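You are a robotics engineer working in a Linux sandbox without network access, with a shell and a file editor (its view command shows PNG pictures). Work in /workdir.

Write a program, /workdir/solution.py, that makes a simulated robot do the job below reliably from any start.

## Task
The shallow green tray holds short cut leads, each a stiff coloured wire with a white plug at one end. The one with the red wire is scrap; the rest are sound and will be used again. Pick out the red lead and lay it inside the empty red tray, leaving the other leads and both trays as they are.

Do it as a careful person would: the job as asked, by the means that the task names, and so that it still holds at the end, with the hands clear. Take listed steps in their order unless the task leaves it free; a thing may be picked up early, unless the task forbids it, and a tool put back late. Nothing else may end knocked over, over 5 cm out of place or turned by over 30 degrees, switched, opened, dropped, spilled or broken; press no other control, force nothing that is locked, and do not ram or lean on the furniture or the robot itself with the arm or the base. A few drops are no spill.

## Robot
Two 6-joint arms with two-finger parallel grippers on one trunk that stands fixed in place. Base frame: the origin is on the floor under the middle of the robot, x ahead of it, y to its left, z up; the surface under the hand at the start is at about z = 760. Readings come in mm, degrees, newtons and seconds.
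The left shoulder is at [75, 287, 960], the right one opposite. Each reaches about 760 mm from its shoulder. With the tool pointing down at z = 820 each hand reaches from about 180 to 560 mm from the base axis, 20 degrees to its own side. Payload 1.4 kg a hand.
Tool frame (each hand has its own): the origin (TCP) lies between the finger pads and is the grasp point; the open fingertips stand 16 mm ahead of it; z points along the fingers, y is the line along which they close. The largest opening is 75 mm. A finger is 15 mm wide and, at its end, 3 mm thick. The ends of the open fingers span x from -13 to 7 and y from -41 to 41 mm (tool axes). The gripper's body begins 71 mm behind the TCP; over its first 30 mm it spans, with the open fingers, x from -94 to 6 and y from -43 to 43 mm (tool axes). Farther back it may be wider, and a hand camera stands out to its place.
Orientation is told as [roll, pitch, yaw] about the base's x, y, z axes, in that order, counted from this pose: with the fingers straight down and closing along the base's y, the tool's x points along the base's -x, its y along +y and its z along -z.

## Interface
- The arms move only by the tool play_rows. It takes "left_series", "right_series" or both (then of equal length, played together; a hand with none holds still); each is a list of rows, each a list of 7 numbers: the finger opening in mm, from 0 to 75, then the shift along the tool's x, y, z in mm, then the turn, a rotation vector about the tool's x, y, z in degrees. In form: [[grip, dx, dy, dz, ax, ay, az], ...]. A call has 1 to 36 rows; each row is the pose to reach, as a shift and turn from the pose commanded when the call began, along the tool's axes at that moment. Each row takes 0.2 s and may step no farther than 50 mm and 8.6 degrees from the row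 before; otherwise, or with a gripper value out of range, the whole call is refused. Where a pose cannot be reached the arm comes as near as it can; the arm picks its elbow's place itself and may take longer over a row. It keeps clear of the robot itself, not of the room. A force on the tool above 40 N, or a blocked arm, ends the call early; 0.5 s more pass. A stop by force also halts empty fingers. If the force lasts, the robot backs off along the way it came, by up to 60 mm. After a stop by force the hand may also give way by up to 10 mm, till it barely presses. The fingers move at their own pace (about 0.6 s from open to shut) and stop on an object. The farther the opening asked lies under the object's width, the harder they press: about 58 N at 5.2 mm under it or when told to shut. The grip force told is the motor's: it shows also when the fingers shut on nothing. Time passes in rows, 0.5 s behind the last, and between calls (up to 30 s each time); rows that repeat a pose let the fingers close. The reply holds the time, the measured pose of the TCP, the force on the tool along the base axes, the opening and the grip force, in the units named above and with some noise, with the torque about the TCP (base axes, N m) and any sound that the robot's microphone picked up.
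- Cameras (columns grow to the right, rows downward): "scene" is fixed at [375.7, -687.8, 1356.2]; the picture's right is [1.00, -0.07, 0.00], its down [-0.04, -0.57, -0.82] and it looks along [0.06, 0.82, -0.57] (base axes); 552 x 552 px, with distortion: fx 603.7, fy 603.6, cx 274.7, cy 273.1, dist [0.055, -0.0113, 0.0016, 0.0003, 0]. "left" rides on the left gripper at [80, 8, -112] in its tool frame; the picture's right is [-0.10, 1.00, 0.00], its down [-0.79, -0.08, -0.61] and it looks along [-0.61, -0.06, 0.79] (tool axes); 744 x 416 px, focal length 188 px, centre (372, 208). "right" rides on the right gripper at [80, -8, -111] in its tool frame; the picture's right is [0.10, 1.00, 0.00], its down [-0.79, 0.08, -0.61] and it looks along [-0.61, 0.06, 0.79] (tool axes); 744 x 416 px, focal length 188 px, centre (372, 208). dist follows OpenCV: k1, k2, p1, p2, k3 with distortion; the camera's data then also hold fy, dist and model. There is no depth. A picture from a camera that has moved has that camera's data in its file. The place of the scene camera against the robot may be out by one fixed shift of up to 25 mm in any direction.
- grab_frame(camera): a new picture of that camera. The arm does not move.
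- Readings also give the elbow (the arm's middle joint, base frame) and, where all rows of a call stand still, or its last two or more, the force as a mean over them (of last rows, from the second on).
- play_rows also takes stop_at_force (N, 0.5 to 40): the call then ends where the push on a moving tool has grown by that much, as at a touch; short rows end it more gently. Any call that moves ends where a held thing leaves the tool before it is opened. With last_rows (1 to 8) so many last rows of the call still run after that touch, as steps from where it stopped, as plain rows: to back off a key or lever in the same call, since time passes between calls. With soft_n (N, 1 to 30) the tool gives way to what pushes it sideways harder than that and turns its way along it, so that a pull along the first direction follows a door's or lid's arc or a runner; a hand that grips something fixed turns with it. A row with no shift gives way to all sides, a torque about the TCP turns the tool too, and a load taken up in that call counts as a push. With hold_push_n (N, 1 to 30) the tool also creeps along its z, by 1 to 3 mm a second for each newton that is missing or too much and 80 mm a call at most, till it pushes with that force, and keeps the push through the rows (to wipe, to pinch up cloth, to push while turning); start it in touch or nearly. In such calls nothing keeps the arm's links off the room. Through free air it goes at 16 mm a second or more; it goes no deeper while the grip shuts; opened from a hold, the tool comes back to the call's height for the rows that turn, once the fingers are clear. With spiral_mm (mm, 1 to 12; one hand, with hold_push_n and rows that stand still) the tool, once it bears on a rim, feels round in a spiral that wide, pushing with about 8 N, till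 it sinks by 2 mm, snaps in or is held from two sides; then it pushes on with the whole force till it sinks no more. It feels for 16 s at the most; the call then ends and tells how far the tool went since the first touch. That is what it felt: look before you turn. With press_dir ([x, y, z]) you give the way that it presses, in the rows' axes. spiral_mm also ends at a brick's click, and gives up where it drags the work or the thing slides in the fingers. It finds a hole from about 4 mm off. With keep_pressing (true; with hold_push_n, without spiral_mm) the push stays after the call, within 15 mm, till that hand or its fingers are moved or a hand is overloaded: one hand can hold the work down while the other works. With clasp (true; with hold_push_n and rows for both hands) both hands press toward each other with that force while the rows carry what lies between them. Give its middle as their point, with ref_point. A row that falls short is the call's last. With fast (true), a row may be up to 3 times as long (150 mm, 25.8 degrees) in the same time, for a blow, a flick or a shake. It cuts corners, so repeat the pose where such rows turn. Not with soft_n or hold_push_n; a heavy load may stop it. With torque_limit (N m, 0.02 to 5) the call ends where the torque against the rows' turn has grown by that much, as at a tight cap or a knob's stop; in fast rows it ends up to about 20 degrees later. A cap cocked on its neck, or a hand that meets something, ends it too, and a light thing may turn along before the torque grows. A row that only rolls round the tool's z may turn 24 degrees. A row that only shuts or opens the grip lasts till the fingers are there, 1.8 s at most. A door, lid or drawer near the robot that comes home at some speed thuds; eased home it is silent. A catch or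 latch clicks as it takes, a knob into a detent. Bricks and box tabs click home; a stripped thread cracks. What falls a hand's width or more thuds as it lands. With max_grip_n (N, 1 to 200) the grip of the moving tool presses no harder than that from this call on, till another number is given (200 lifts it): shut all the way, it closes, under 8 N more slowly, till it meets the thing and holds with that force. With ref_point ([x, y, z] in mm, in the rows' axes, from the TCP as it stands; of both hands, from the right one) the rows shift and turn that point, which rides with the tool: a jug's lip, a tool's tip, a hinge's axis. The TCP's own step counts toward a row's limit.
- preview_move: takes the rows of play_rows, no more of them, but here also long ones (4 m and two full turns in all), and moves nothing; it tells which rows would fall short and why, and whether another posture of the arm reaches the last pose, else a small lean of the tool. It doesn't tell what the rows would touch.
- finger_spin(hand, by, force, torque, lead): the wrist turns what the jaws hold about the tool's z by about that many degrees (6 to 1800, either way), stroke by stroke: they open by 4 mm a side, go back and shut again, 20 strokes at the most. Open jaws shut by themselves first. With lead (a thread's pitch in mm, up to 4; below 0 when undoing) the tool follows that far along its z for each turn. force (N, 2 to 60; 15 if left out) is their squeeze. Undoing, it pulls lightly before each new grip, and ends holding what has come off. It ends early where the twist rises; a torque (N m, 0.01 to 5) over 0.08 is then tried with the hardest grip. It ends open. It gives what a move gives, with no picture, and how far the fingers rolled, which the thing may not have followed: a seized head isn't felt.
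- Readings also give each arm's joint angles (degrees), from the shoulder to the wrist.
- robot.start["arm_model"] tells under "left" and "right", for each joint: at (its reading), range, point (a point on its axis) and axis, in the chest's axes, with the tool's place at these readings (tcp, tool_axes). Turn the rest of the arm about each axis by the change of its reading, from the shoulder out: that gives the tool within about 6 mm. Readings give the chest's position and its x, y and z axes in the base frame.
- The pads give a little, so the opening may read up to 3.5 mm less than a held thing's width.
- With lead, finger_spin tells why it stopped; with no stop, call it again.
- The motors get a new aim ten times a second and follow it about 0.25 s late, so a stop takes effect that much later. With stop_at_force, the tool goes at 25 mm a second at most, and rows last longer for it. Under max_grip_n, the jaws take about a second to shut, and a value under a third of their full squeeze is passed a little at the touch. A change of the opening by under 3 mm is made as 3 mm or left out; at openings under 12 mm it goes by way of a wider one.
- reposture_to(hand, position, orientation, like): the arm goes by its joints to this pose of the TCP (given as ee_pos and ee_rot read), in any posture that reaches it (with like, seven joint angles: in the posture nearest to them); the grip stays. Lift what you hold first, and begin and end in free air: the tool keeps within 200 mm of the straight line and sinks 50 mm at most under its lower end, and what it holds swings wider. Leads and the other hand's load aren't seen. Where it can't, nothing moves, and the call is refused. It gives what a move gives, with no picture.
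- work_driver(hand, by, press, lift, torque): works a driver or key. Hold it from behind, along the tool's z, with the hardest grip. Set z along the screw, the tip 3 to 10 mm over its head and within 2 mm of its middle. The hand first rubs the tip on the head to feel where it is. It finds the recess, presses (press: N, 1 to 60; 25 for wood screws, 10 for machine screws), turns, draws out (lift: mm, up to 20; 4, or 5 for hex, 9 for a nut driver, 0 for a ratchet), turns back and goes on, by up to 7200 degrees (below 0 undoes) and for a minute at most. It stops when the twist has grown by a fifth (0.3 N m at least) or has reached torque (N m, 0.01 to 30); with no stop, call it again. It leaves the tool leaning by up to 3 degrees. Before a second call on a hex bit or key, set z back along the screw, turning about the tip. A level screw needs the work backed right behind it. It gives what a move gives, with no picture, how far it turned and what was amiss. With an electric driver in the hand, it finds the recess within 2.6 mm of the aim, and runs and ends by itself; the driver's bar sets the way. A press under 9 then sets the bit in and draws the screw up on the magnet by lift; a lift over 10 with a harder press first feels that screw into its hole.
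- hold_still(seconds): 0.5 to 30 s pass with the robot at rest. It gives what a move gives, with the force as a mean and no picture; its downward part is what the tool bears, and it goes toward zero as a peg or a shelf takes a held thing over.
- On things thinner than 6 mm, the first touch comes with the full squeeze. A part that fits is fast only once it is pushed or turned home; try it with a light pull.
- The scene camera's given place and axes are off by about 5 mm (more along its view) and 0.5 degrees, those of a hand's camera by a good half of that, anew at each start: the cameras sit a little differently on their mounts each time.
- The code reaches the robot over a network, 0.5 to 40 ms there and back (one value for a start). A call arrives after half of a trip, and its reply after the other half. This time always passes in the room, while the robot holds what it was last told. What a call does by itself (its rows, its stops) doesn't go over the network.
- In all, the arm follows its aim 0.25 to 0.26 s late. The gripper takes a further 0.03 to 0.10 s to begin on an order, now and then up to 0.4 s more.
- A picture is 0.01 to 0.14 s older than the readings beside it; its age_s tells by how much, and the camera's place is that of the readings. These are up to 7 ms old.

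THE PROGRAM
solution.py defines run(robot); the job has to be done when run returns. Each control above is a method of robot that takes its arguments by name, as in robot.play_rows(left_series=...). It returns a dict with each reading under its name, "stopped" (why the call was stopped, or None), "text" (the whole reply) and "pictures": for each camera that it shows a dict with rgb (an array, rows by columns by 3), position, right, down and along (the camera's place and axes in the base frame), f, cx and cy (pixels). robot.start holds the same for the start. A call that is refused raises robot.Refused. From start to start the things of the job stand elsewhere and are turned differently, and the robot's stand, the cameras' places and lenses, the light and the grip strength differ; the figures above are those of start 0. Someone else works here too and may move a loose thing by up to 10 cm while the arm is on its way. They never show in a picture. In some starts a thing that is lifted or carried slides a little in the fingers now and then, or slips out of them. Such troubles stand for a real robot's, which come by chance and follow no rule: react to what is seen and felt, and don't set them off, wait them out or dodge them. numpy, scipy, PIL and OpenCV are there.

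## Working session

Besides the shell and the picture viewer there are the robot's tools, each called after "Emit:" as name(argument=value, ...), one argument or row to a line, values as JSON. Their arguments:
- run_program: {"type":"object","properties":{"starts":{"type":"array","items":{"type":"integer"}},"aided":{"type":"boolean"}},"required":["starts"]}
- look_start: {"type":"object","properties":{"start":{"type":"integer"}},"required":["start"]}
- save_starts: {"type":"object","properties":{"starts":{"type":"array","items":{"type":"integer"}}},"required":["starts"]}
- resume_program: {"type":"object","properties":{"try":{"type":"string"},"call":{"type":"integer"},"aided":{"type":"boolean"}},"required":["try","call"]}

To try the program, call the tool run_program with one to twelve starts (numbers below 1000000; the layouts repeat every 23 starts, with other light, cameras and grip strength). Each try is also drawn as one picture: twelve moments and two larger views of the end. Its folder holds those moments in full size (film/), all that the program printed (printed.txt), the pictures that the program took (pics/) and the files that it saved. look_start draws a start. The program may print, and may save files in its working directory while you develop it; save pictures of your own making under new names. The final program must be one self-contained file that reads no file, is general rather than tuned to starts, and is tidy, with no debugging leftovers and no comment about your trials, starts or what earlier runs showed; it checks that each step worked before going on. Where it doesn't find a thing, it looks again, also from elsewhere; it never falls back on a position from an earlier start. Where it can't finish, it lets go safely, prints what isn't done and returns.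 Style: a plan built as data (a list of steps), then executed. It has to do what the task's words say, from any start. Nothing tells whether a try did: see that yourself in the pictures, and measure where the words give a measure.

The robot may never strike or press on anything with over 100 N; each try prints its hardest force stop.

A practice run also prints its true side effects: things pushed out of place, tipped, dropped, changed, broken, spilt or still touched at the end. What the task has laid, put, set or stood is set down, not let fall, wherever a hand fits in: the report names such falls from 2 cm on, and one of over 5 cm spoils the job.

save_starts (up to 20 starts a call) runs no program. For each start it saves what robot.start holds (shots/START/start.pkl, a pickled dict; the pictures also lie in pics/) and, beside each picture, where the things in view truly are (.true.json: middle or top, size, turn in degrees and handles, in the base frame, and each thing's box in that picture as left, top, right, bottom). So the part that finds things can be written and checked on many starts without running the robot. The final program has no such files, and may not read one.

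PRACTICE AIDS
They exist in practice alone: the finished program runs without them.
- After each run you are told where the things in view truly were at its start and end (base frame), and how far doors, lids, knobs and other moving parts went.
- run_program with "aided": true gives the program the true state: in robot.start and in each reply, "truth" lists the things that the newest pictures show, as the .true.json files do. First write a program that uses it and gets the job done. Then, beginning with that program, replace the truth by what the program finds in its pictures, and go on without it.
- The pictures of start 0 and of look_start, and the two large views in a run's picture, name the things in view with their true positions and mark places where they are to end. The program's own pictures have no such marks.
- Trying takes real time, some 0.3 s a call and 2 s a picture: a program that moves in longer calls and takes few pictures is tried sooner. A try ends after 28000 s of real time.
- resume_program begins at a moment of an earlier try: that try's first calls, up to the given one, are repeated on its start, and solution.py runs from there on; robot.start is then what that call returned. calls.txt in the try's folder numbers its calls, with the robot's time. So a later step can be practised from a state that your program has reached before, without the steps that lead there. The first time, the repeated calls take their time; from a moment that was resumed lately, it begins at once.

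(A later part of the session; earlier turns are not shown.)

Emit:
run_program(
  starts=[207,208,209,210,211,212,213,214,215,216,217,218],
)

```text
start 207: the program ran to its end; ended at 52 s after 31 calls; force stops 0; side effects: none; picture: runs/020_start207/film.png
truly, at the start (base frame, mm): stiff lead middle [450.0, -59.0, 772.0], turned 0.0 degrees; red reject tray top [670.0, -59.0, 764.0], turned 90.0 degrees; stiff lead middle [445.0, 5.0, 772.0], turned 0.0 degrees; stiff lead middle [455.0, 28.0, 772.0], turned 0.0 degrees; crimped lead middle [450.0, -19.0, 772.0], turned 0.0 degrees; stiff lead middle [450.0, -146.0, 772.0], turned 0.0 degrees; stiff lead middle [458.0, -123.0, 772.0], turned 0.0 degrees; crimped lead middle [450.0, -99.0, 772.0], turned 0.0 degrees; gearbox casting middle [456.0, 215.0, 809.0], turned 87.0 degrees; crimped lead tray middle [450.0, -59.0, 770.0], turned 0.0 degrees; gearbox casting middle [457.0, 300.0, 809.0], turned 93.0 degrees; gearbox casting middle [546.0, 212.0, 809.0], turned 84.0 degrees; gearbox casting middle [544.0, 299.0, 809.0], turned 85.0 degrees; gearbox casting middle [455.0, 384.0, 809.0], turned 86.0 degrees; tray middle [500.0, 341.0, 782.0], turned 90.0 degrees
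truly, at the end (base frame, mm): stiff lead middle [689.0, -78.0, 772.0], turned 30.0 degrees; red reject tray top [671.0, -59.0, 764.0], turned 90.0 degrees; gearbox casting middle [455.0, 384.0, 809.0], turned 86.0 degrees; gearbox casting middle [457.0, 300.0, 809.0], turned 93.0 degrees; gearbox casting middle [456.0, 215.0, 809.0], turned 87.0 degrees; gearbox casting middle [457.0, 469.0, 809.0], turned 85.0 degrees; tray middle [500.0, 341.0, 782.0], turned 90.0 degrees; stiff lead middle [450.0, -146.0, 772.0], turned 0.0 degrees; gearbox casting middle [544.0, 299.0, 809.0], turned 85.0 degrees; gearbox casting middle [546.0, 383.0, 809.0], turned 90.0 degrees; stiff lead middle [458.0, -123.0, 772.0], turned 0.0 degrees; gearbox casting middle [546.0, 212.0, 809.0], turned 84.0 degrees; gearbox casting middle [545.0, 468.0, 809.0], turned 95.0 degrees; crimped lead middle [450.0, -99.0, 772.0], turned 0.0 degrees; crimped lead tray middle [450.0, -59.0, 770.0], turned 0.0 degrees; stiff lead middle [455.0, 28.0, 772.0], turned 0.0 degrees
Done: the red lead lies in the red tray.

start 208: the program ran to its end; ended at 51 s after 33 calls; force stops 0; side effects: none; picture: runs/020_start208/film.png
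truly, at the start (base frame, mm): stiff lead middle [364.0, 50.0, 772.0], turned 0.0 degrees; red reject tray top [673.0, 66.0, 764.0], turned 48.0 degrees; stiff lead middle [369.0, 137.0, 772.0], turned 0.0 degrees; stiff lead middle [359.0, 114.0, 772.0], turned 0.0 degrees; crimped lead middle [364.0, 90.0, 772.0], turned 0.0 degrees; gearbox casting middle [370.0, 324.0, 809.0], turned 87.0 degrees; crimped lead tray middle [364.0, 50.0, 770.0], turned 0.0 degrees; gearbox casting middle [460.0, 321.0, 809.0], turned 84.0 degrees; stiff lead middle [364.0, -37.0, 772.0], turned 0.0 degrees; crimped lead middle [364.0, 10.0, 772.0], turned 0.0 degrees; stiff lead middle [372.0, -14.0, 772.0], turned 0.0 degrees; gearbox casting middle [371.0, 409.0, 809.0], turned 93.0 degrees; gearbox casting middle [458.0, 408.0, 809.0], turned 85.0 degrees; tray middle [414.0, 450.0, 782.0], turned 90.0 degrees; gearbox casting middle [369.0, 493.0, 809.0], turned 86.0 degrees; gearbox casting middle [460.0, 492.0, 809.0], turned 90.0 degrees
truly, at the end (base frame, mm): stiff lead middle [689.0, 49.0, 772.0], turned 44.0 degrees; red reject tray top [673.0, 66.0, 764.0], turned 48.0 degrees; gearbox casting middle [370.0, 324.0, 809.0], turned 87.0 degrees; gearbox casting middle [371.0, 409.0, 809.0], turned 93.0 degrees; gearbox casting middle [369.0, 493.0, 809.0], turned 86.0 degrees; gearbox casting middle [460.0, 321.0, 809.0], turned 84.0 degrees; gearbox casting middle [458.0, 408.0, 809.0], turned 85.0 degrees; tray middle [414.0, 450.0, 782.0], turned 90.0 degrees; stiff lead middle [369.0, 137.0, 772.0], turned 0.0 degrees; gearbox casting middle [460.0, 492.0, 809.0], turned 90.0 degrees; stiff lead middle [359.0, 114.0, 772.0], turned 0.0 degrees; gearbox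 casting middle [371.0, 578.0, 809.0], turned 85.0 degrees; crimped lead middle [364.0, 90.0, 772.0], turned 0.0 degrees; gearbox casting middle [459.0, 577.0, 809.0], turned 95.0 degrees; stiff lead middle [364.0, -37.0, 772.0], turned 0.0 degrees; crimped lead tray middle [364.0, 50.0, 770.0], turned 0.0 degrees
Done: the red lead lies in the red tray.

start 209: the program ran to its end; ended at 49 s after 34 calls; force stops 0; side effects: none; picture: runs/020_start209/film.png
truly, at the start (base frame, mm): stiff lead middle [368.0, 0.0, 772.0], turned 0.0 degrees; red reject tray top [642.0, -21.0, 764.0], turned -5.0 degrees; stiff lead middle [373.0, 87.0, 772.0], turned 0.0 degrees; stiff lead middle [363.0, 64.0, 772.0], turned 0.0 degrees; stiff lead middle [368.0, -87.0, 772.0], turned 0.0 degrees; crimped lead middle [368.0, 40.0, 772.0], turned 0.0 degrees; stiff lead middle [376.0, -64.0, 772.0], turned 0.0 degrees; crimped lead middle [368.0, -40.0, 772.0], turned 0.0 degrees; gearbox casting middle [374.0, 274.0, 809.0], turned 87.0 degrees; crimped lead tray middle [368.0, 0.0, 770.0], turned 0.0 degrees; gearbox casting middle [464.0, 271.0, 809.0], turned 84.0 degrees; gearbox casting middle [375.0, 359.0, 809.0], turned 93.0 degrees; gearbox casting middle [462.0, 358.0, 809.0], turned 85.0 degrees; tray middle [418.0, 400.0, 782.0], turned 90.0 degrees; gearbox casting middle [373.0, 443.0, 809.0], turned 86.0 degrees; gearbox casting middle [464.0, 442.0, 809.0], turned 90.0 degrees
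truly, at the end (base frame, mm): stiff lead middle [652.0, -36.0, 772.0], turned -3.0 degrees; red reject tray top [642.0, -21.0, 764.0], turned -5.0 degrees; gearbox casting middle [375.0, 359.0, 809.0], turned 93.0 degrees; gearbox casting middle [374.0, 274.0, 809.0], turned 87.0 degrees; gearbox casting middle [373.0, 443.0, 809.0], turned 86.0 degrees; gearbox casting middle [462.0, 358.0, 809.0], turned 85.0 degrees; tray middle [418.0, 400.0, 782.0], turned 90.0 degrees; gearbox casting middle [464.0, 271.0, 809.0], turned 84.0 degrees; gearbox casting middle [375.0, 528.0, 809.0], turned 85.0 degrees; gearbox casting middle [464.0, 442.0, 809.0], turned 90.0 degrees; gearbox casting middle [463.0, 527.0, 809.0], turned 95.0 degrees; stiff lead middle [373.0, 87.0, 772.0], turned 0.0 degrees; stiff lead middle [368.0, -87.0, 772.0], turned 0.0 degrees; stiff lead middle [363.0, 64.0, 772.0], turned 0.0 degrees; stiff lead middle [376.0, -64.0, 772.0], turned 0.0 degrees; crimped lead middle [368.0, 40.0, 772.0], turned 0.0 degrees
Done: the red lead lies in the red tray.

start 210: the program ran to its end; ended at 47 s after 27 calls; force stops 0; side effects: none; picture: runs/020_start210/film.png
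truly, at the start (base frame, mm): stiff lead middle [450.0, -161.0, 772.0], turned 0.0 degrees; red reject tray top [677.0, -186.0, 764.0], turned -89.0 degrees; stiff lead middle [450.0, -248.0, 772.0], turned 0.0 degrees; crimped lead middle [450.0, -201.0, 772.0], turned 0.0 degrees; stiff lead middle [458.0, -225.0, 772.0], turned 0.0 degrees; crimped lead middle [450.0, -121.0, 772.0], turned 0.0 degrees; gearbox casting middle [456.0, 113.0, 809.0], turned 87.0 degrees; crimped lead tray middle [450.0, -161.0, 770.0], turned 0.0 degrees; stiff lead middle [445.0, -97.0, 772.0], turned 0.0 degrees; stiff lead middle [455.0, -74.0, 772.0], turned 0.0 degrees; gearbox casting middle [457.0, 198.0, 809.0], turned 93.0 degrees; gearbox casting middle [546.0, 110.0, 809.0], turned 84.0 degrees; gearbox casting middle [455.0, 282.0, 809.0], turned 86.0 degrees; gearbox casting middle [544.0, 197.0, 809.0], turned 85.0 degrees; tray middle [500.0, 239.0, 782.0], turned 90.0 degrees; gearbox casting middle [546.0, 281.0, 809.0], turned 90.0 degrees
truly, at the end (base frame, mm): stiff lead middle [683.0, -211.0, 772.0], turned 32.0 degrees; red reject tray top [677.0, -186.0, 764.0], turned -89.0 degrees; gearbox casting middle [457.0, 367.0, 809.0], turned 85.0 degrees; gearbox casting middle [455.0, 282.0, 809.0], turned 86.0 degrees; stiff lead middle [450.0, -248.0, 772.0], turned 0.0 degrees; stiff lead middle [458.0, -225.0, 772.0], turned 0.0 degrees; gearbox casting middle [457.0, 198.0, 809.0], turned 93.0 degrees; crimped lead middle [450.0, -201.0, 772.0], turned 0.0 degrees; tray middle [500.0, 239.0, 782.0], turned 90.0 degrees; gearbox casting middle [545.0, 366.0, 809.0], turned 95.0 degrees; gearbox casting middle [546.0, 281.0, 809.0], turned 90.0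 degrees; crimped lead tray middle [450.0, -161.0, 770.0], turned 0.0 degrees; gearbox casting middle [456.0, 113.0, 809.0], turned 87.0 degrees; crimped lead middle [450.0, -121.0, 772.0], turned 0.0 degrees; gearbox casting middle [544.0, 197.0, 809.0], turned 85.0 degrees; stiff lead middle [445.0, -97.0, 772.0], turned 0.0 degrees
Done: the red lead lies in the red tray.

start 211: the program ran to its end; ended at 48 s after 27 calls; force stops 0; side effects: none; picture: runs/020_start211/film.png
truly, at the start (base frame, mm): stiff lead middle [450.0, 199.0, 772.0], turned 0.0 degrees; red reject tray top [670.0, 199.0, 764.0], turned 90.0 degrees; stiff lead middle [445.0, 263.0, 772.0], turned 0.0 degrees; stiff lead middle [455.0, 286.0, 772.0], turned 0.0 degrees; crimped lead middle [450.0, 239.0, 772.0], turned 0.0 degrees; crimped lead middle [450.0, 159.0, 772.0], turned 0.0 degrees; crimped lead tray middle [450.0, 199.0, 770.0], turned 0.0 degrees; stiff lead middle [458.0, 135.0, 772.0], turned 0.0 degrees; stiff lead middle [450.0, 112.0, 772.0], turned 0.0 degrees; gearbox casting middle [456.0, 473.0, 809.0], turned 87.0 degrees; gearbox casting middle [546.0, 470.0, 809.0], turned 84.0 degrees; gearbox casting middle [457.0, 558.0, 809.0], turned 93.0 degrees; gearbox casting middle [544.0, 557.0, 809.0], turned 85.0 degrees; tray middle [500.0, 599.0, 782.0], turned 90.0 degrees; gearbox casting middle [455.0, 642.0, 809.0], turned 86.0 degrees; red reject tray middle [670.0, 199.0, 782.0], turned 90.0 degrees
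truly, at the end (base frame, mm): stiff lead middle [691.0, 224.0, 772.0], turned -51.0 degrees; red reject tray top [670.0, 199.0, 764.0], turned 90.0 degrees; stiff lead middle [445.0, 263.0, 772.0], turned 0.0 degrees; stiff lead middle [455.0, 286.0, 772.0], turned 0.0 degrees; crimped lead middle [450.0, 239.0, 772.0], turned 0.0 degrees; gearbox casting middle [456.0, 473.0, 809.0], turned 87.0 degrees; crimped lead middle [450.0, 159.0, 772.0], turned 0.0 degrees; crimped lead tray middle [450.0, 199.0, 770.0], turned 0.0 degrees; stiff lead middle [458.0, 135.0, 772.0], turned 0.0 degrees; gearbox casting middle [457.0, 558.0, 809.0], turned 93.0 degrees; stiff lead middle [450.0, 112.0, 772.0], turned 0.0 degrees; gearbox casting middle [546.0, 470.0, 809.0], turned 84.0 degrees; gearbox casting middle [544.0, 557.0, 809.0], turned 85.0 degrees; tray middle [500.0, 599.0, 782.0], turned 90.0 degrees
Done: the red lead lies in the red tray.

start 212: the program ran to its end; ended at 50 s after 34 calls; force stops 0; side effects: none; picture: runs/020_start212/film.png
truly, at the start (base frame, mm): stiff lead middle [319.0, 0.0, 772.0], turned 0.0 degrees; red reject tray top [590.0, -32.0, 764.0], turned -95.0 degrees; stiff lead middle [319.0, -87.0, 772.0], turned 0.0 degrees; stiff lead middle [327.0, -64.0, 772.0], turned 0.0 degrees; crimped lead middle [319.0, -40.0, 772.0], turned 0.0 degrees; stiff lead middle [324.0, 87.0, 772.0], turned 0.0 degrees; stiff lead middle [314.0, 64.0, 772.0], turned 0.0 degrees; crimped lead tray middle [319.0, 0.0, 770.0], turned 0.0 degrees; crimped lead middle [319.0, 40.0, 772.0], turned 0.0 degrees; gearbox casting middle [325.0, 274.0, 809.0], turned 87.0 degrees; gearbox casting middle [415.0, 271.0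, 809.0], turned 84.0 degrees; gearbox casting middle [326.0, 359.0, 809.0], turned 93.0 degrees; red reject tray middle [590.0, -32.0, 782.0], turned -95.0 degrees; gearbox casting middle [413.0, 358.0, 809.0], turned 85.0 degrees; tray middle [369.0, 400.0, 782.0], turned 90.0 degrees; gearbox casting middle [324.0, 443.0, 809.0], turned 86.0 degrees
truly, at the end (base frame, mm): stiff lead middle [599.0, -44.0, 772.0], turned 43.0 degrees; red reject tray top [590.0, -32.0, 764.0], turned -95.0 degrees; gearbox casting middle [326.0, 359.0, 809.0], turned 93.0 degrees; gearbox casting middle [325.0, 274.0, 809.0], turned 87.0 degrees; gearbox casting middle [324.0, 443.0, 809.0], turned 86.0 degrees; gearbox casting middle [413.0, 358.0, 809.0], turned 85.0 degrees; tray middle [369.0, 400.0, 782.0], turned 90.0 degrees; gearbox casting middle [415.0, 271.0, 809.0], turned 84.0 degrees; gearbox casting middle [415.0, 442.0, 809.0], turned 90.0 degrees; gearbox casting middle [326.0, 528.0, 809.0], turned 85.0 degrees; gearbox casting middle [414.0, 527.0, 809.0], turned 95.0 degrees; stiff lead middle [324.0, 87.0, 772.0], turned 0.0 degrees; stiff lead middle [319.0, -87.0, 772.0], turned 0.0 degrees; stiff lead middle [314.0, 64.0, 772.0], turned 0.0 degrees; stiff lead middle [327.0, -64.0, 772.0], turned 0.0 degrees; crimped lead middle [319.0, 40.0, 772.0], turned 0.0 degrees
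Done: the red lead lies in the red tray.

start 213: the program ran to its end; ended at 52 s after 30 calls; force stops 0; side effects: none; picture: runs/020_start213/film.png
truly, at the start (base frame, mm): stiff lead middle [450.0, 47.0, 772.0], turned 0.0 degrees; red reject tray top [721.0, 11.0, 764.0], turned 90.0 degrees; stiff lead middle [450.0, -40.0, 772.0], turned 0.0 degrees; stiff lead middle [445.0, 111.0, 772.0], turned 0.0 degrees; stiff lead middle [455.0, 134.0, 772.0], turned 0.0 degrees; stiff lead middle [458.0, -17.0, 772.0], turned 0.0 degrees; crimped lead middle [450.0, 87.0, 772.0], turned 0.0 degrees; crimped lead middle [450.0, 7.0, 772.0], turned 0.0 degrees; gearbox casting middle [456.0, 321.0, 809.0], turned 87.0 degrees; crimped lead tray middle [450.0, 47.0, 770.0], turned 0.0 degrees; gearbox casting middle [457.0, 406.0, 809.0], turned 93.0 degrees; gearbox casting middle [546.0, 318.0, 809.0], turned 84.0 degrees; gearbox casting middle [544.0, 405.0, 809.0], turned 85.0 degrees; gearbox casting middle [455.0, 490.0, 809.0], turned 86.0 degrees; tray middle [500.0, 447.0, 782.0], turned 90.0 degrees; gearbox casting middle [546.0, 489.0, 809.0], turned 90.0 degrees
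truly, at the end (base frame, mm): stiff lead middle [734.0, 30.0, 772.0], turned -19.0 degrees; red reject tray top [721.0, 11.0, 764.0], turned 90.0 degrees; gearbox casting middle [456.0, 321.0, 809.0], turned 87.0 degrees; gearbox casting middle [457.0, 406.0, 809.0], turned 93.0 degrees; gearbox casting middle [455.0, 490.0, 809.0], turned 86.0 degrees; gearbox casting middle [546.0, 318.0, 809.0], turned 84.0 degrees; stiff lead middle [455.0, 134.0, 772.0], turned 0.0 degrees; tray middle [500.0, 447.0, 782.0], turned 90.0 degrees; gearbox casting middle [544.0, 405.0, 809.0], turned 85.0 degrees; stiff lead middle [445.0, 111.0, 772.0], turned 0.0 degrees; gearbox casting middle [457.0, 575.0, 809.0], turned 85.0 degrees; crimped lead middle [450.0, 87.0, 772.0], turned 0.0 degrees; gearbox casting middle [546.0, 489.0, 809.0], turned 90.0 degrees; stiff lead middle [450.0, -40.0, 772.0], turned 0.0 degrees; gearbox casting middle [545.0, 574.0, 809.0], turned 95.0 degrees; crimped lead tray middle [450.0, 47.0, 770.0], turned 0.0 degrees
Done: the red lead lies in the red tray.

start 214: the program ran to its end; ended at 48 s after 27 calls; force stops 0; side effects: none; picture: runs/020_start214/film.png
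truly, at the start (base frame, mm): stiff lead middle [400.0, 114.0, 772.0], turned 0.0 degrees; red reject tray top [615.0, 96.0, 764.0], turned 91.0 degrees; stiff lead middle [405.0, 201.0, 772.0], turned 0.0 degrees; stiff lead middle [400.0, 27.0, 772.0], turned 0.0 degrees; stiff lead middle [395.0, 178.0, 772.0], turned 0.0 degrees; crimped lead middle [400.0, 154.0, 772.0], turned 0.0 degrees; stiff lead middle [408.0, 50.0, 772.0], turned 0.0 degrees; crimped lead middle [400.0, 74.0, 772.0], turned 0.0 degrees; crimped lead tray middle [400.0, 114.0, 770.0], turned 0.0 degrees; gearbox casting middle [406.0, 388.0, 809.0], turned 87.0 degrees; gearbox casting middle [496.0, 385.0, 809.0], turned 84.0 degrees; gearbox casting middle [407.0, 473.0, 809.0], turned 93.0 degrees; gearbox casting middle [494.0, 472.0, 809.0], turned 85.0 degrees; red reject tray middle [615.0, 96.0, 782.0], turned 91.0 degrees; tray middle [450.0, 514.0, 782.0], turned 90.0 degrees; gearbox casting middle [405.0, 557.0, 809.0], turned 86.0 degrees
truly, at the end (base frame, mm): stiff lead middle [625.0, 106.0, 772.0], turned -49.0 degrees; red reject tray top [615.0, 96.0, 764.0], turned 91.0 degrees; gearbox casting middle [406.0, 388.0, 809.0], turned 87.0 degrees; gearbox casting middle [407.0, 473.0, 809.0], turned 93.0 degrees; stiff lead middle [405.0, 201.0, 772.0], turned 0.0 degrees; stiff lead middle [395.0, 178.0, 772.0], turned 0.0 degrees; gearbox casting middle [496.0, 385.0, 809.0], turned 84.0 degrees; crimped lead middle [400.0, 154.0, 772.0], turned 0.0 degrees; gearbox casting middle [405.0, 557.0, 809.0], turned 86.0 degrees; gearbox casting middle [494.0, 472.0, 809.0], turned 85.0 degrees; tray middle [450.0, 514.0, 782.0], turned 90.0 degrees; crimped lead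 tray middle [400.0, 114.0, 770.0], turned 0.0 degrees; crimped lead middle [400.0, 74.0, 772.0], turned 0.0 degrees; gearbox casting middle [496.0, 556.0, 809.0], turned 90.0 degrees; stiff lead middle [408.0, 50.0, 772.0], turned 0.0 degrees; stiff lead middle [400.0, 27.0, 772.0], turned 0.0 degrees
Done: the red lead lies in the red tray.

start 215: the program ran to its end; ended at 49 s after 28 calls; force stops 0; side effects: none; picture: runs/020_start215/film.png
truly, at the start (base frame, mm): stiff lead middle [500.0, 139.0, 772.0], turned 0.0 degrees; red reject tray top [765.0, 151.0, 764.0], turned 100.0 degrees; stiff lead middle [495.0, 203.0, 772.0], turned 0.0 degrees; stiff lead middle [505.0, 226.0, 772.0], turned 0.0 degrees; crimped lead middle [500.0, 179.0, 772.0], turned 0.0 degrees; stiff lead middle [500.0, 52.0, 772.0], turned 0.0 degrees; crimped lead middle [500.0, 99.0, 772.0], turned 0.0 degrees; stiff lead middle [508.0, 75.0, 772.0], turned 0.0 degrees; crimped lead tray middle [500.0, 139.0, 770.0], turned 0.0 degrees; gearbox casting middle [506.0, 413.0, 809.0], turned 87.0 degrees; gearbox casting middle [507.0, 498.0, 809.0], turned 93.0 degrees; gearbox casting middle [596.0, 410.0, 809.0], turned 84.0 degrees; gearbox casting middle [594.0, 497.0, 809.0], turned 85.0 degrees; gearbox casting middle [505.0, 582.0, 809.0], turned 86.0 degrees; tray middle [550.0, 539.0, 782.0], turned 90.0 degrees
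truly, at the end (base frame, mm): stiff lead middle [769.0, 192.0, 772.0], turned 2.0 degrees; red reject tray top [765.0, 151.0, 764.0], turned 100.0 degrees; gearbox casting middle [506.0, 413.0, 809.0], turned 87.0 degrees; stiff lead middle [505.0, 226.0, 772.0], turned 0.0 degrees; stiff lead middle [495.0, 203.0, 772.0], turned 0.0 degrees; crimped lead middle [500.0, 179.0, 772.0], turned 0.0 degrees; gearbox casting middle [507.0, 498.0, 809.0], turned 93.0 degrees; crimped lead middle [500.0, 99.0, 772.0], turned 0.0 degrees; crimped lead tray middle [500.0, 139.0, 770.0], turned 0.0 degrees; gearbox casting middle [596.0, 410.0, 809.0], turned 84.0 degrees; gearbox casting middle [505.0, 582.0, 809.0], turned 86.0 degrees; stiff lead middle [508.0, 75.0, 772.0], turned 0.0 degrees; gearbox casting middle [594.0, 497.0, 809.0], turned 85.0 degrees; tray middle [550.0, 539.0, 782.0], turned 90.0 degrees; stiff lead middle [500.0, 52.0, 772.0], turned 0.0 degrees
Done: the red lead lies in the red tray.

start 216: the program ran to its end; ended at 54 s after 32 calls; force stops 0; side effects: none; picture: runs/020_start216/film.png
truly, at the start (base frame, mm): stiff lead middle [450.0, 82.0, 772.0], turned 0.0 degrees; red reject tray top [666.0, 104.0, 764.0], turned 90.0 degrees; stiff lead middle [455.0, 169.0, 772.0], turned 0.0 degrees; stiff lead middle [445.0, 146.0, 772.0], turned 0.0 degrees; crimped lead middle [450.0, 122.0, 772.0], turned 0.0 degrees; crimped lead tray middle [450.0, 82.0, 770.0], turned 0.0 degrees; crimped lead middle [450.0, 42.0, 772.0], turned 0.0 degrees; gearbox casting middle [456.0, 356.0, 809.0], turned 87.0 degrees; stiff lead middle [458.0, 18.0, 772.0], turned 0.0 degrees; stiff lead middle [450.0, -5.0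, 772.0], turned 0.0 degrees; gearbox casting middle [546.0, 353.0, 809.0], turned 84.0 degrees; gearbox casting middle [457.0, 441.0, 809.0], turned 93.0 degrees; gearbox casting middle [544.0, 440.0, 809.0], turned 85.0 degrees; tray middle [500.0, 482.0, 782.0], turned 90.0 degrees; red reject tray middle [666.0, 104.0, 782.0], turned 90.0 degrees; gearbox casting middle [455.0, 525.0, 809.0], turned 86.0 degrees
truly, at the end (base frame, mm): stiff lead middle [682.0, 114.0, 772.0], turned -50.0 degrees; red reject tray top [666.0, 104.0, 764.0], turned 90.0 degrees; gearbox casting middle [456.0, 356.0, 809.0], turned 87.0 degrees; gearbox casting middle [457.0, 441.0, 809.0], turned 93.0 degrees; stiff lead middle [455.0, 169.0, 772.0], turned 0.0 degrees; gearbox casting middle [455.0, 525.0, 809.0], turned 86.0 degrees; stiff lead middle [445.0, 146.0, 772.0], turned 0.0 degrees; gearbox casting middle [546.0, 353.0, 809.0], turned 84.0 degrees; crimped lead middle [450.0, 122.0, 772.0], turned 0.0 degrees; gearbox casting middle [544.0, 440.0, 809.0], turned 85.0 degrees; tray middle [500.0, 482.0, 782.0], turned 90.0 degrees; gearbox casting middle [457.0, 610.0, 809.0], turned 85.0 degrees; gearbox casting middle [546.0, 524.0, 809.0], turned 90.0 degrees; crimped lead tray middle [450.0, 82.0, 770.0], turned 0.0 degrees; crimped lead middle [450.0, 42.0, 772.0], turned 0.0 degrees; stiff lead middle [458.0, 18.0, 772.0], turned 0.0 degrees
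Done: the red lead lies in the red tray.

start 217: the program ran to its end; ended at 49 s after 28 calls; force stops 0; side effects: none; picture: runs/020_start217/film.png
truly, at the start (base frame, mm): stiff lead middle [457.0, 50.0, 772.0], turned 0.0 degrees; red reject tray top [743.0, 72.0, 764.0], turned 106.0 degrees; stiff lead middle [462.0, 137.0, 772.0], turned 0.0 degrees; stiff lead middle [452.0, 114.0, 772.0], turned 0.0 degrees; crimped lead middle [457.0, 90.0, 772.0], turned 0.0 degrees; gearbox casting middle [463.0, 324.0, 809.0], turned 87.0 degrees; crimped lead tray middle [457.0, 50.0, 770.0], turned 0.0 degrees; crimped lead middle [457.0, 10.0, 772.0], turned 0.0 degrees; stiff lead middle [457.0, -37.0, 772.0], turned 0.0 degrees; gearbox casting middle [553.0, 321.0, 809.0], turned 84.0 degrees; stiff lead middle [465.0, -14.0, 772.0], turned 0.0 degrees; gearbox casting middle [464.0, 409.0, 809.0], turned 93.0 degrees; gearbox casting middle [551.0, 408.0, 809.0], turned 85.0 degrees; tray middle [507.0, 450.0, 782.0], turned 90.0 degrees; gearbox casting middle [462.0, 493.0, 809.0], turned 86.0 degrees; gearbox casting middle [553.0, 492.0, 809.0], turned 90.0 degrees
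truly, at the end (base frame, mm): stiff lead middle [746.0, 101.0, 772.0], turned 1.0 degrees; red reject tray top [743.0, 72.0, 764.0], turned 106.0 degrees; gearbox casting middle [463.0, 324.0, 809.0], turned 87.0 degrees; gearbox casting middle [464.0, 409.0, 809.0], turned 93.0 degrees; gearbox casting middle [462.0, 493.0, 809.0], turned 86.0 degrees; stiff lead middle [462.0, 137.0, 772.0], turned 0.0 degrees; gearbox casting middle [553.0, 321.0, 809.0], turned 84.0 degrees; tray middle [507.0, 450.0, 782.0], turned 90.0 degrees; gearbox casting middle [551.0, 408.0, 809.0], turned 85.0 degrees; stiff lead middle [452.0, 114.0, 772.0], turned 0.0 degrees; gearbox casting middle [464.0, 578.0, 809.0], turned 85.0 degrees; crimped lead middle [457.0, 90.0, 772.0], turned 0.0 degrees; gearbox casting middle [553.0, 492.0, 809.0], turned 90.0 degrees; stiff lead middle [457.0, -37.0, 772.0], turned 0.0 degrees; crimped lead tray middle [457.0, 50.0, 770.0], turned 0.0 degrees; gearbox casting middle [552.0, 577.0, 809.0], turned 95.0 degrees
Done: the red lead lies in the red tray.

start 218: the program ran to its end; ended at 47 s after 28 calls; force stops 0; side effects: none; picture: runs/020_start218/film.png
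truly, at the start (base frame, mm): stiff lead middle [450.0, 71.0, 772.0], turned 0.0 degrees; red reject tray top [705.0, 92.0, 764.0], turned 174.0 degrees; stiff lead middle [455.0, 158.0, 772.0], turned 0.0 degrees; stiff lead middle [445.0, 135.0, 772.0], turned 0.0 degrees; crimped lead middle [450.0, 111.0, 772.0], turned 0.0 degrees; stiff lead middle [450.0, -16.0, 772.0], turned 0.0 degrees; gearbox casting middle [456.0, 345.0, 809.0], turned 87.0 degrees; crimped lead tray middle [450.0, 71.0, 770.0], turned 0.0 degrees; stiff lead middle [458.0, 7.0, 772.0], turned 0.0 degrees; crimped lead middle [450.0, 31.0, 772.0], turned 0.0 degrees; gearbox casting middle [546.0, 342.0, 809.0], turned 84.0 degrees; gearbox casting middle [457.0, 430.0, 809.0], turned 93.0 degrees; gearbox casting middle [544.0, 429.0, 809.0], turned 85.0 degrees; tray middle [500.0, 471.0, 782.0], turned 90.0 degrees; gearbox casting middle [455.0, 514.0, 809.0], turned 86.0 degrees; gearbox casting middle [546.0, 513.0, 809.0], turned 90.0 degrees
truly, at the end (base frame, mm): stiff lead middle [720.0, 111.0, 772.0], turned -8.0 degrees; red reject tray top [705.0, 92.0, 764.0], turned 174.0 degrees; gearbox casting middle [456.0, 345.0, 809.0], turned 87.0 degrees; gearbox casting middle [457.0, 430.0, 809.0], turned 93.0 degrees; gearbox casting middle [455.0, 514.0, 809.0], turned 86.0 degrees; stiff lead middle [455.0, 158.0, 772.0], turned 0.0 degrees; stiff lead middle [445.0, 135.0, 772.0], turned 0.0 degrees; gearbox casting middle [546.0, 342.0, 809.0], turned 84.0 degrees; tray middle [500.0, 471.0, 782.0], turned 90.0 degrees; gearbox casting middle [544.0, 429.0, 809.0], turned 85.0 degrees; crimped lead middle [450.0, 111.0, 772.0], turned 0.0 degrees; gearbox casting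 middle [457.0, 599.0, 809.0], turned 85.0 degrees; gearbox casting middle [546.0, 513.0, 809.0], turned 90.0 degrees; crimped lead tray middle [450.0, 71.0, 770.0], turned 0.0 degrees; crimped lead middle [450.0, 31.0, 772.0], turned 0.0 degrees; stiff lead middle [450.0, -16.0, 772.0], turned 0.0 degrees
Done: the red lead lies in the red tray.
```

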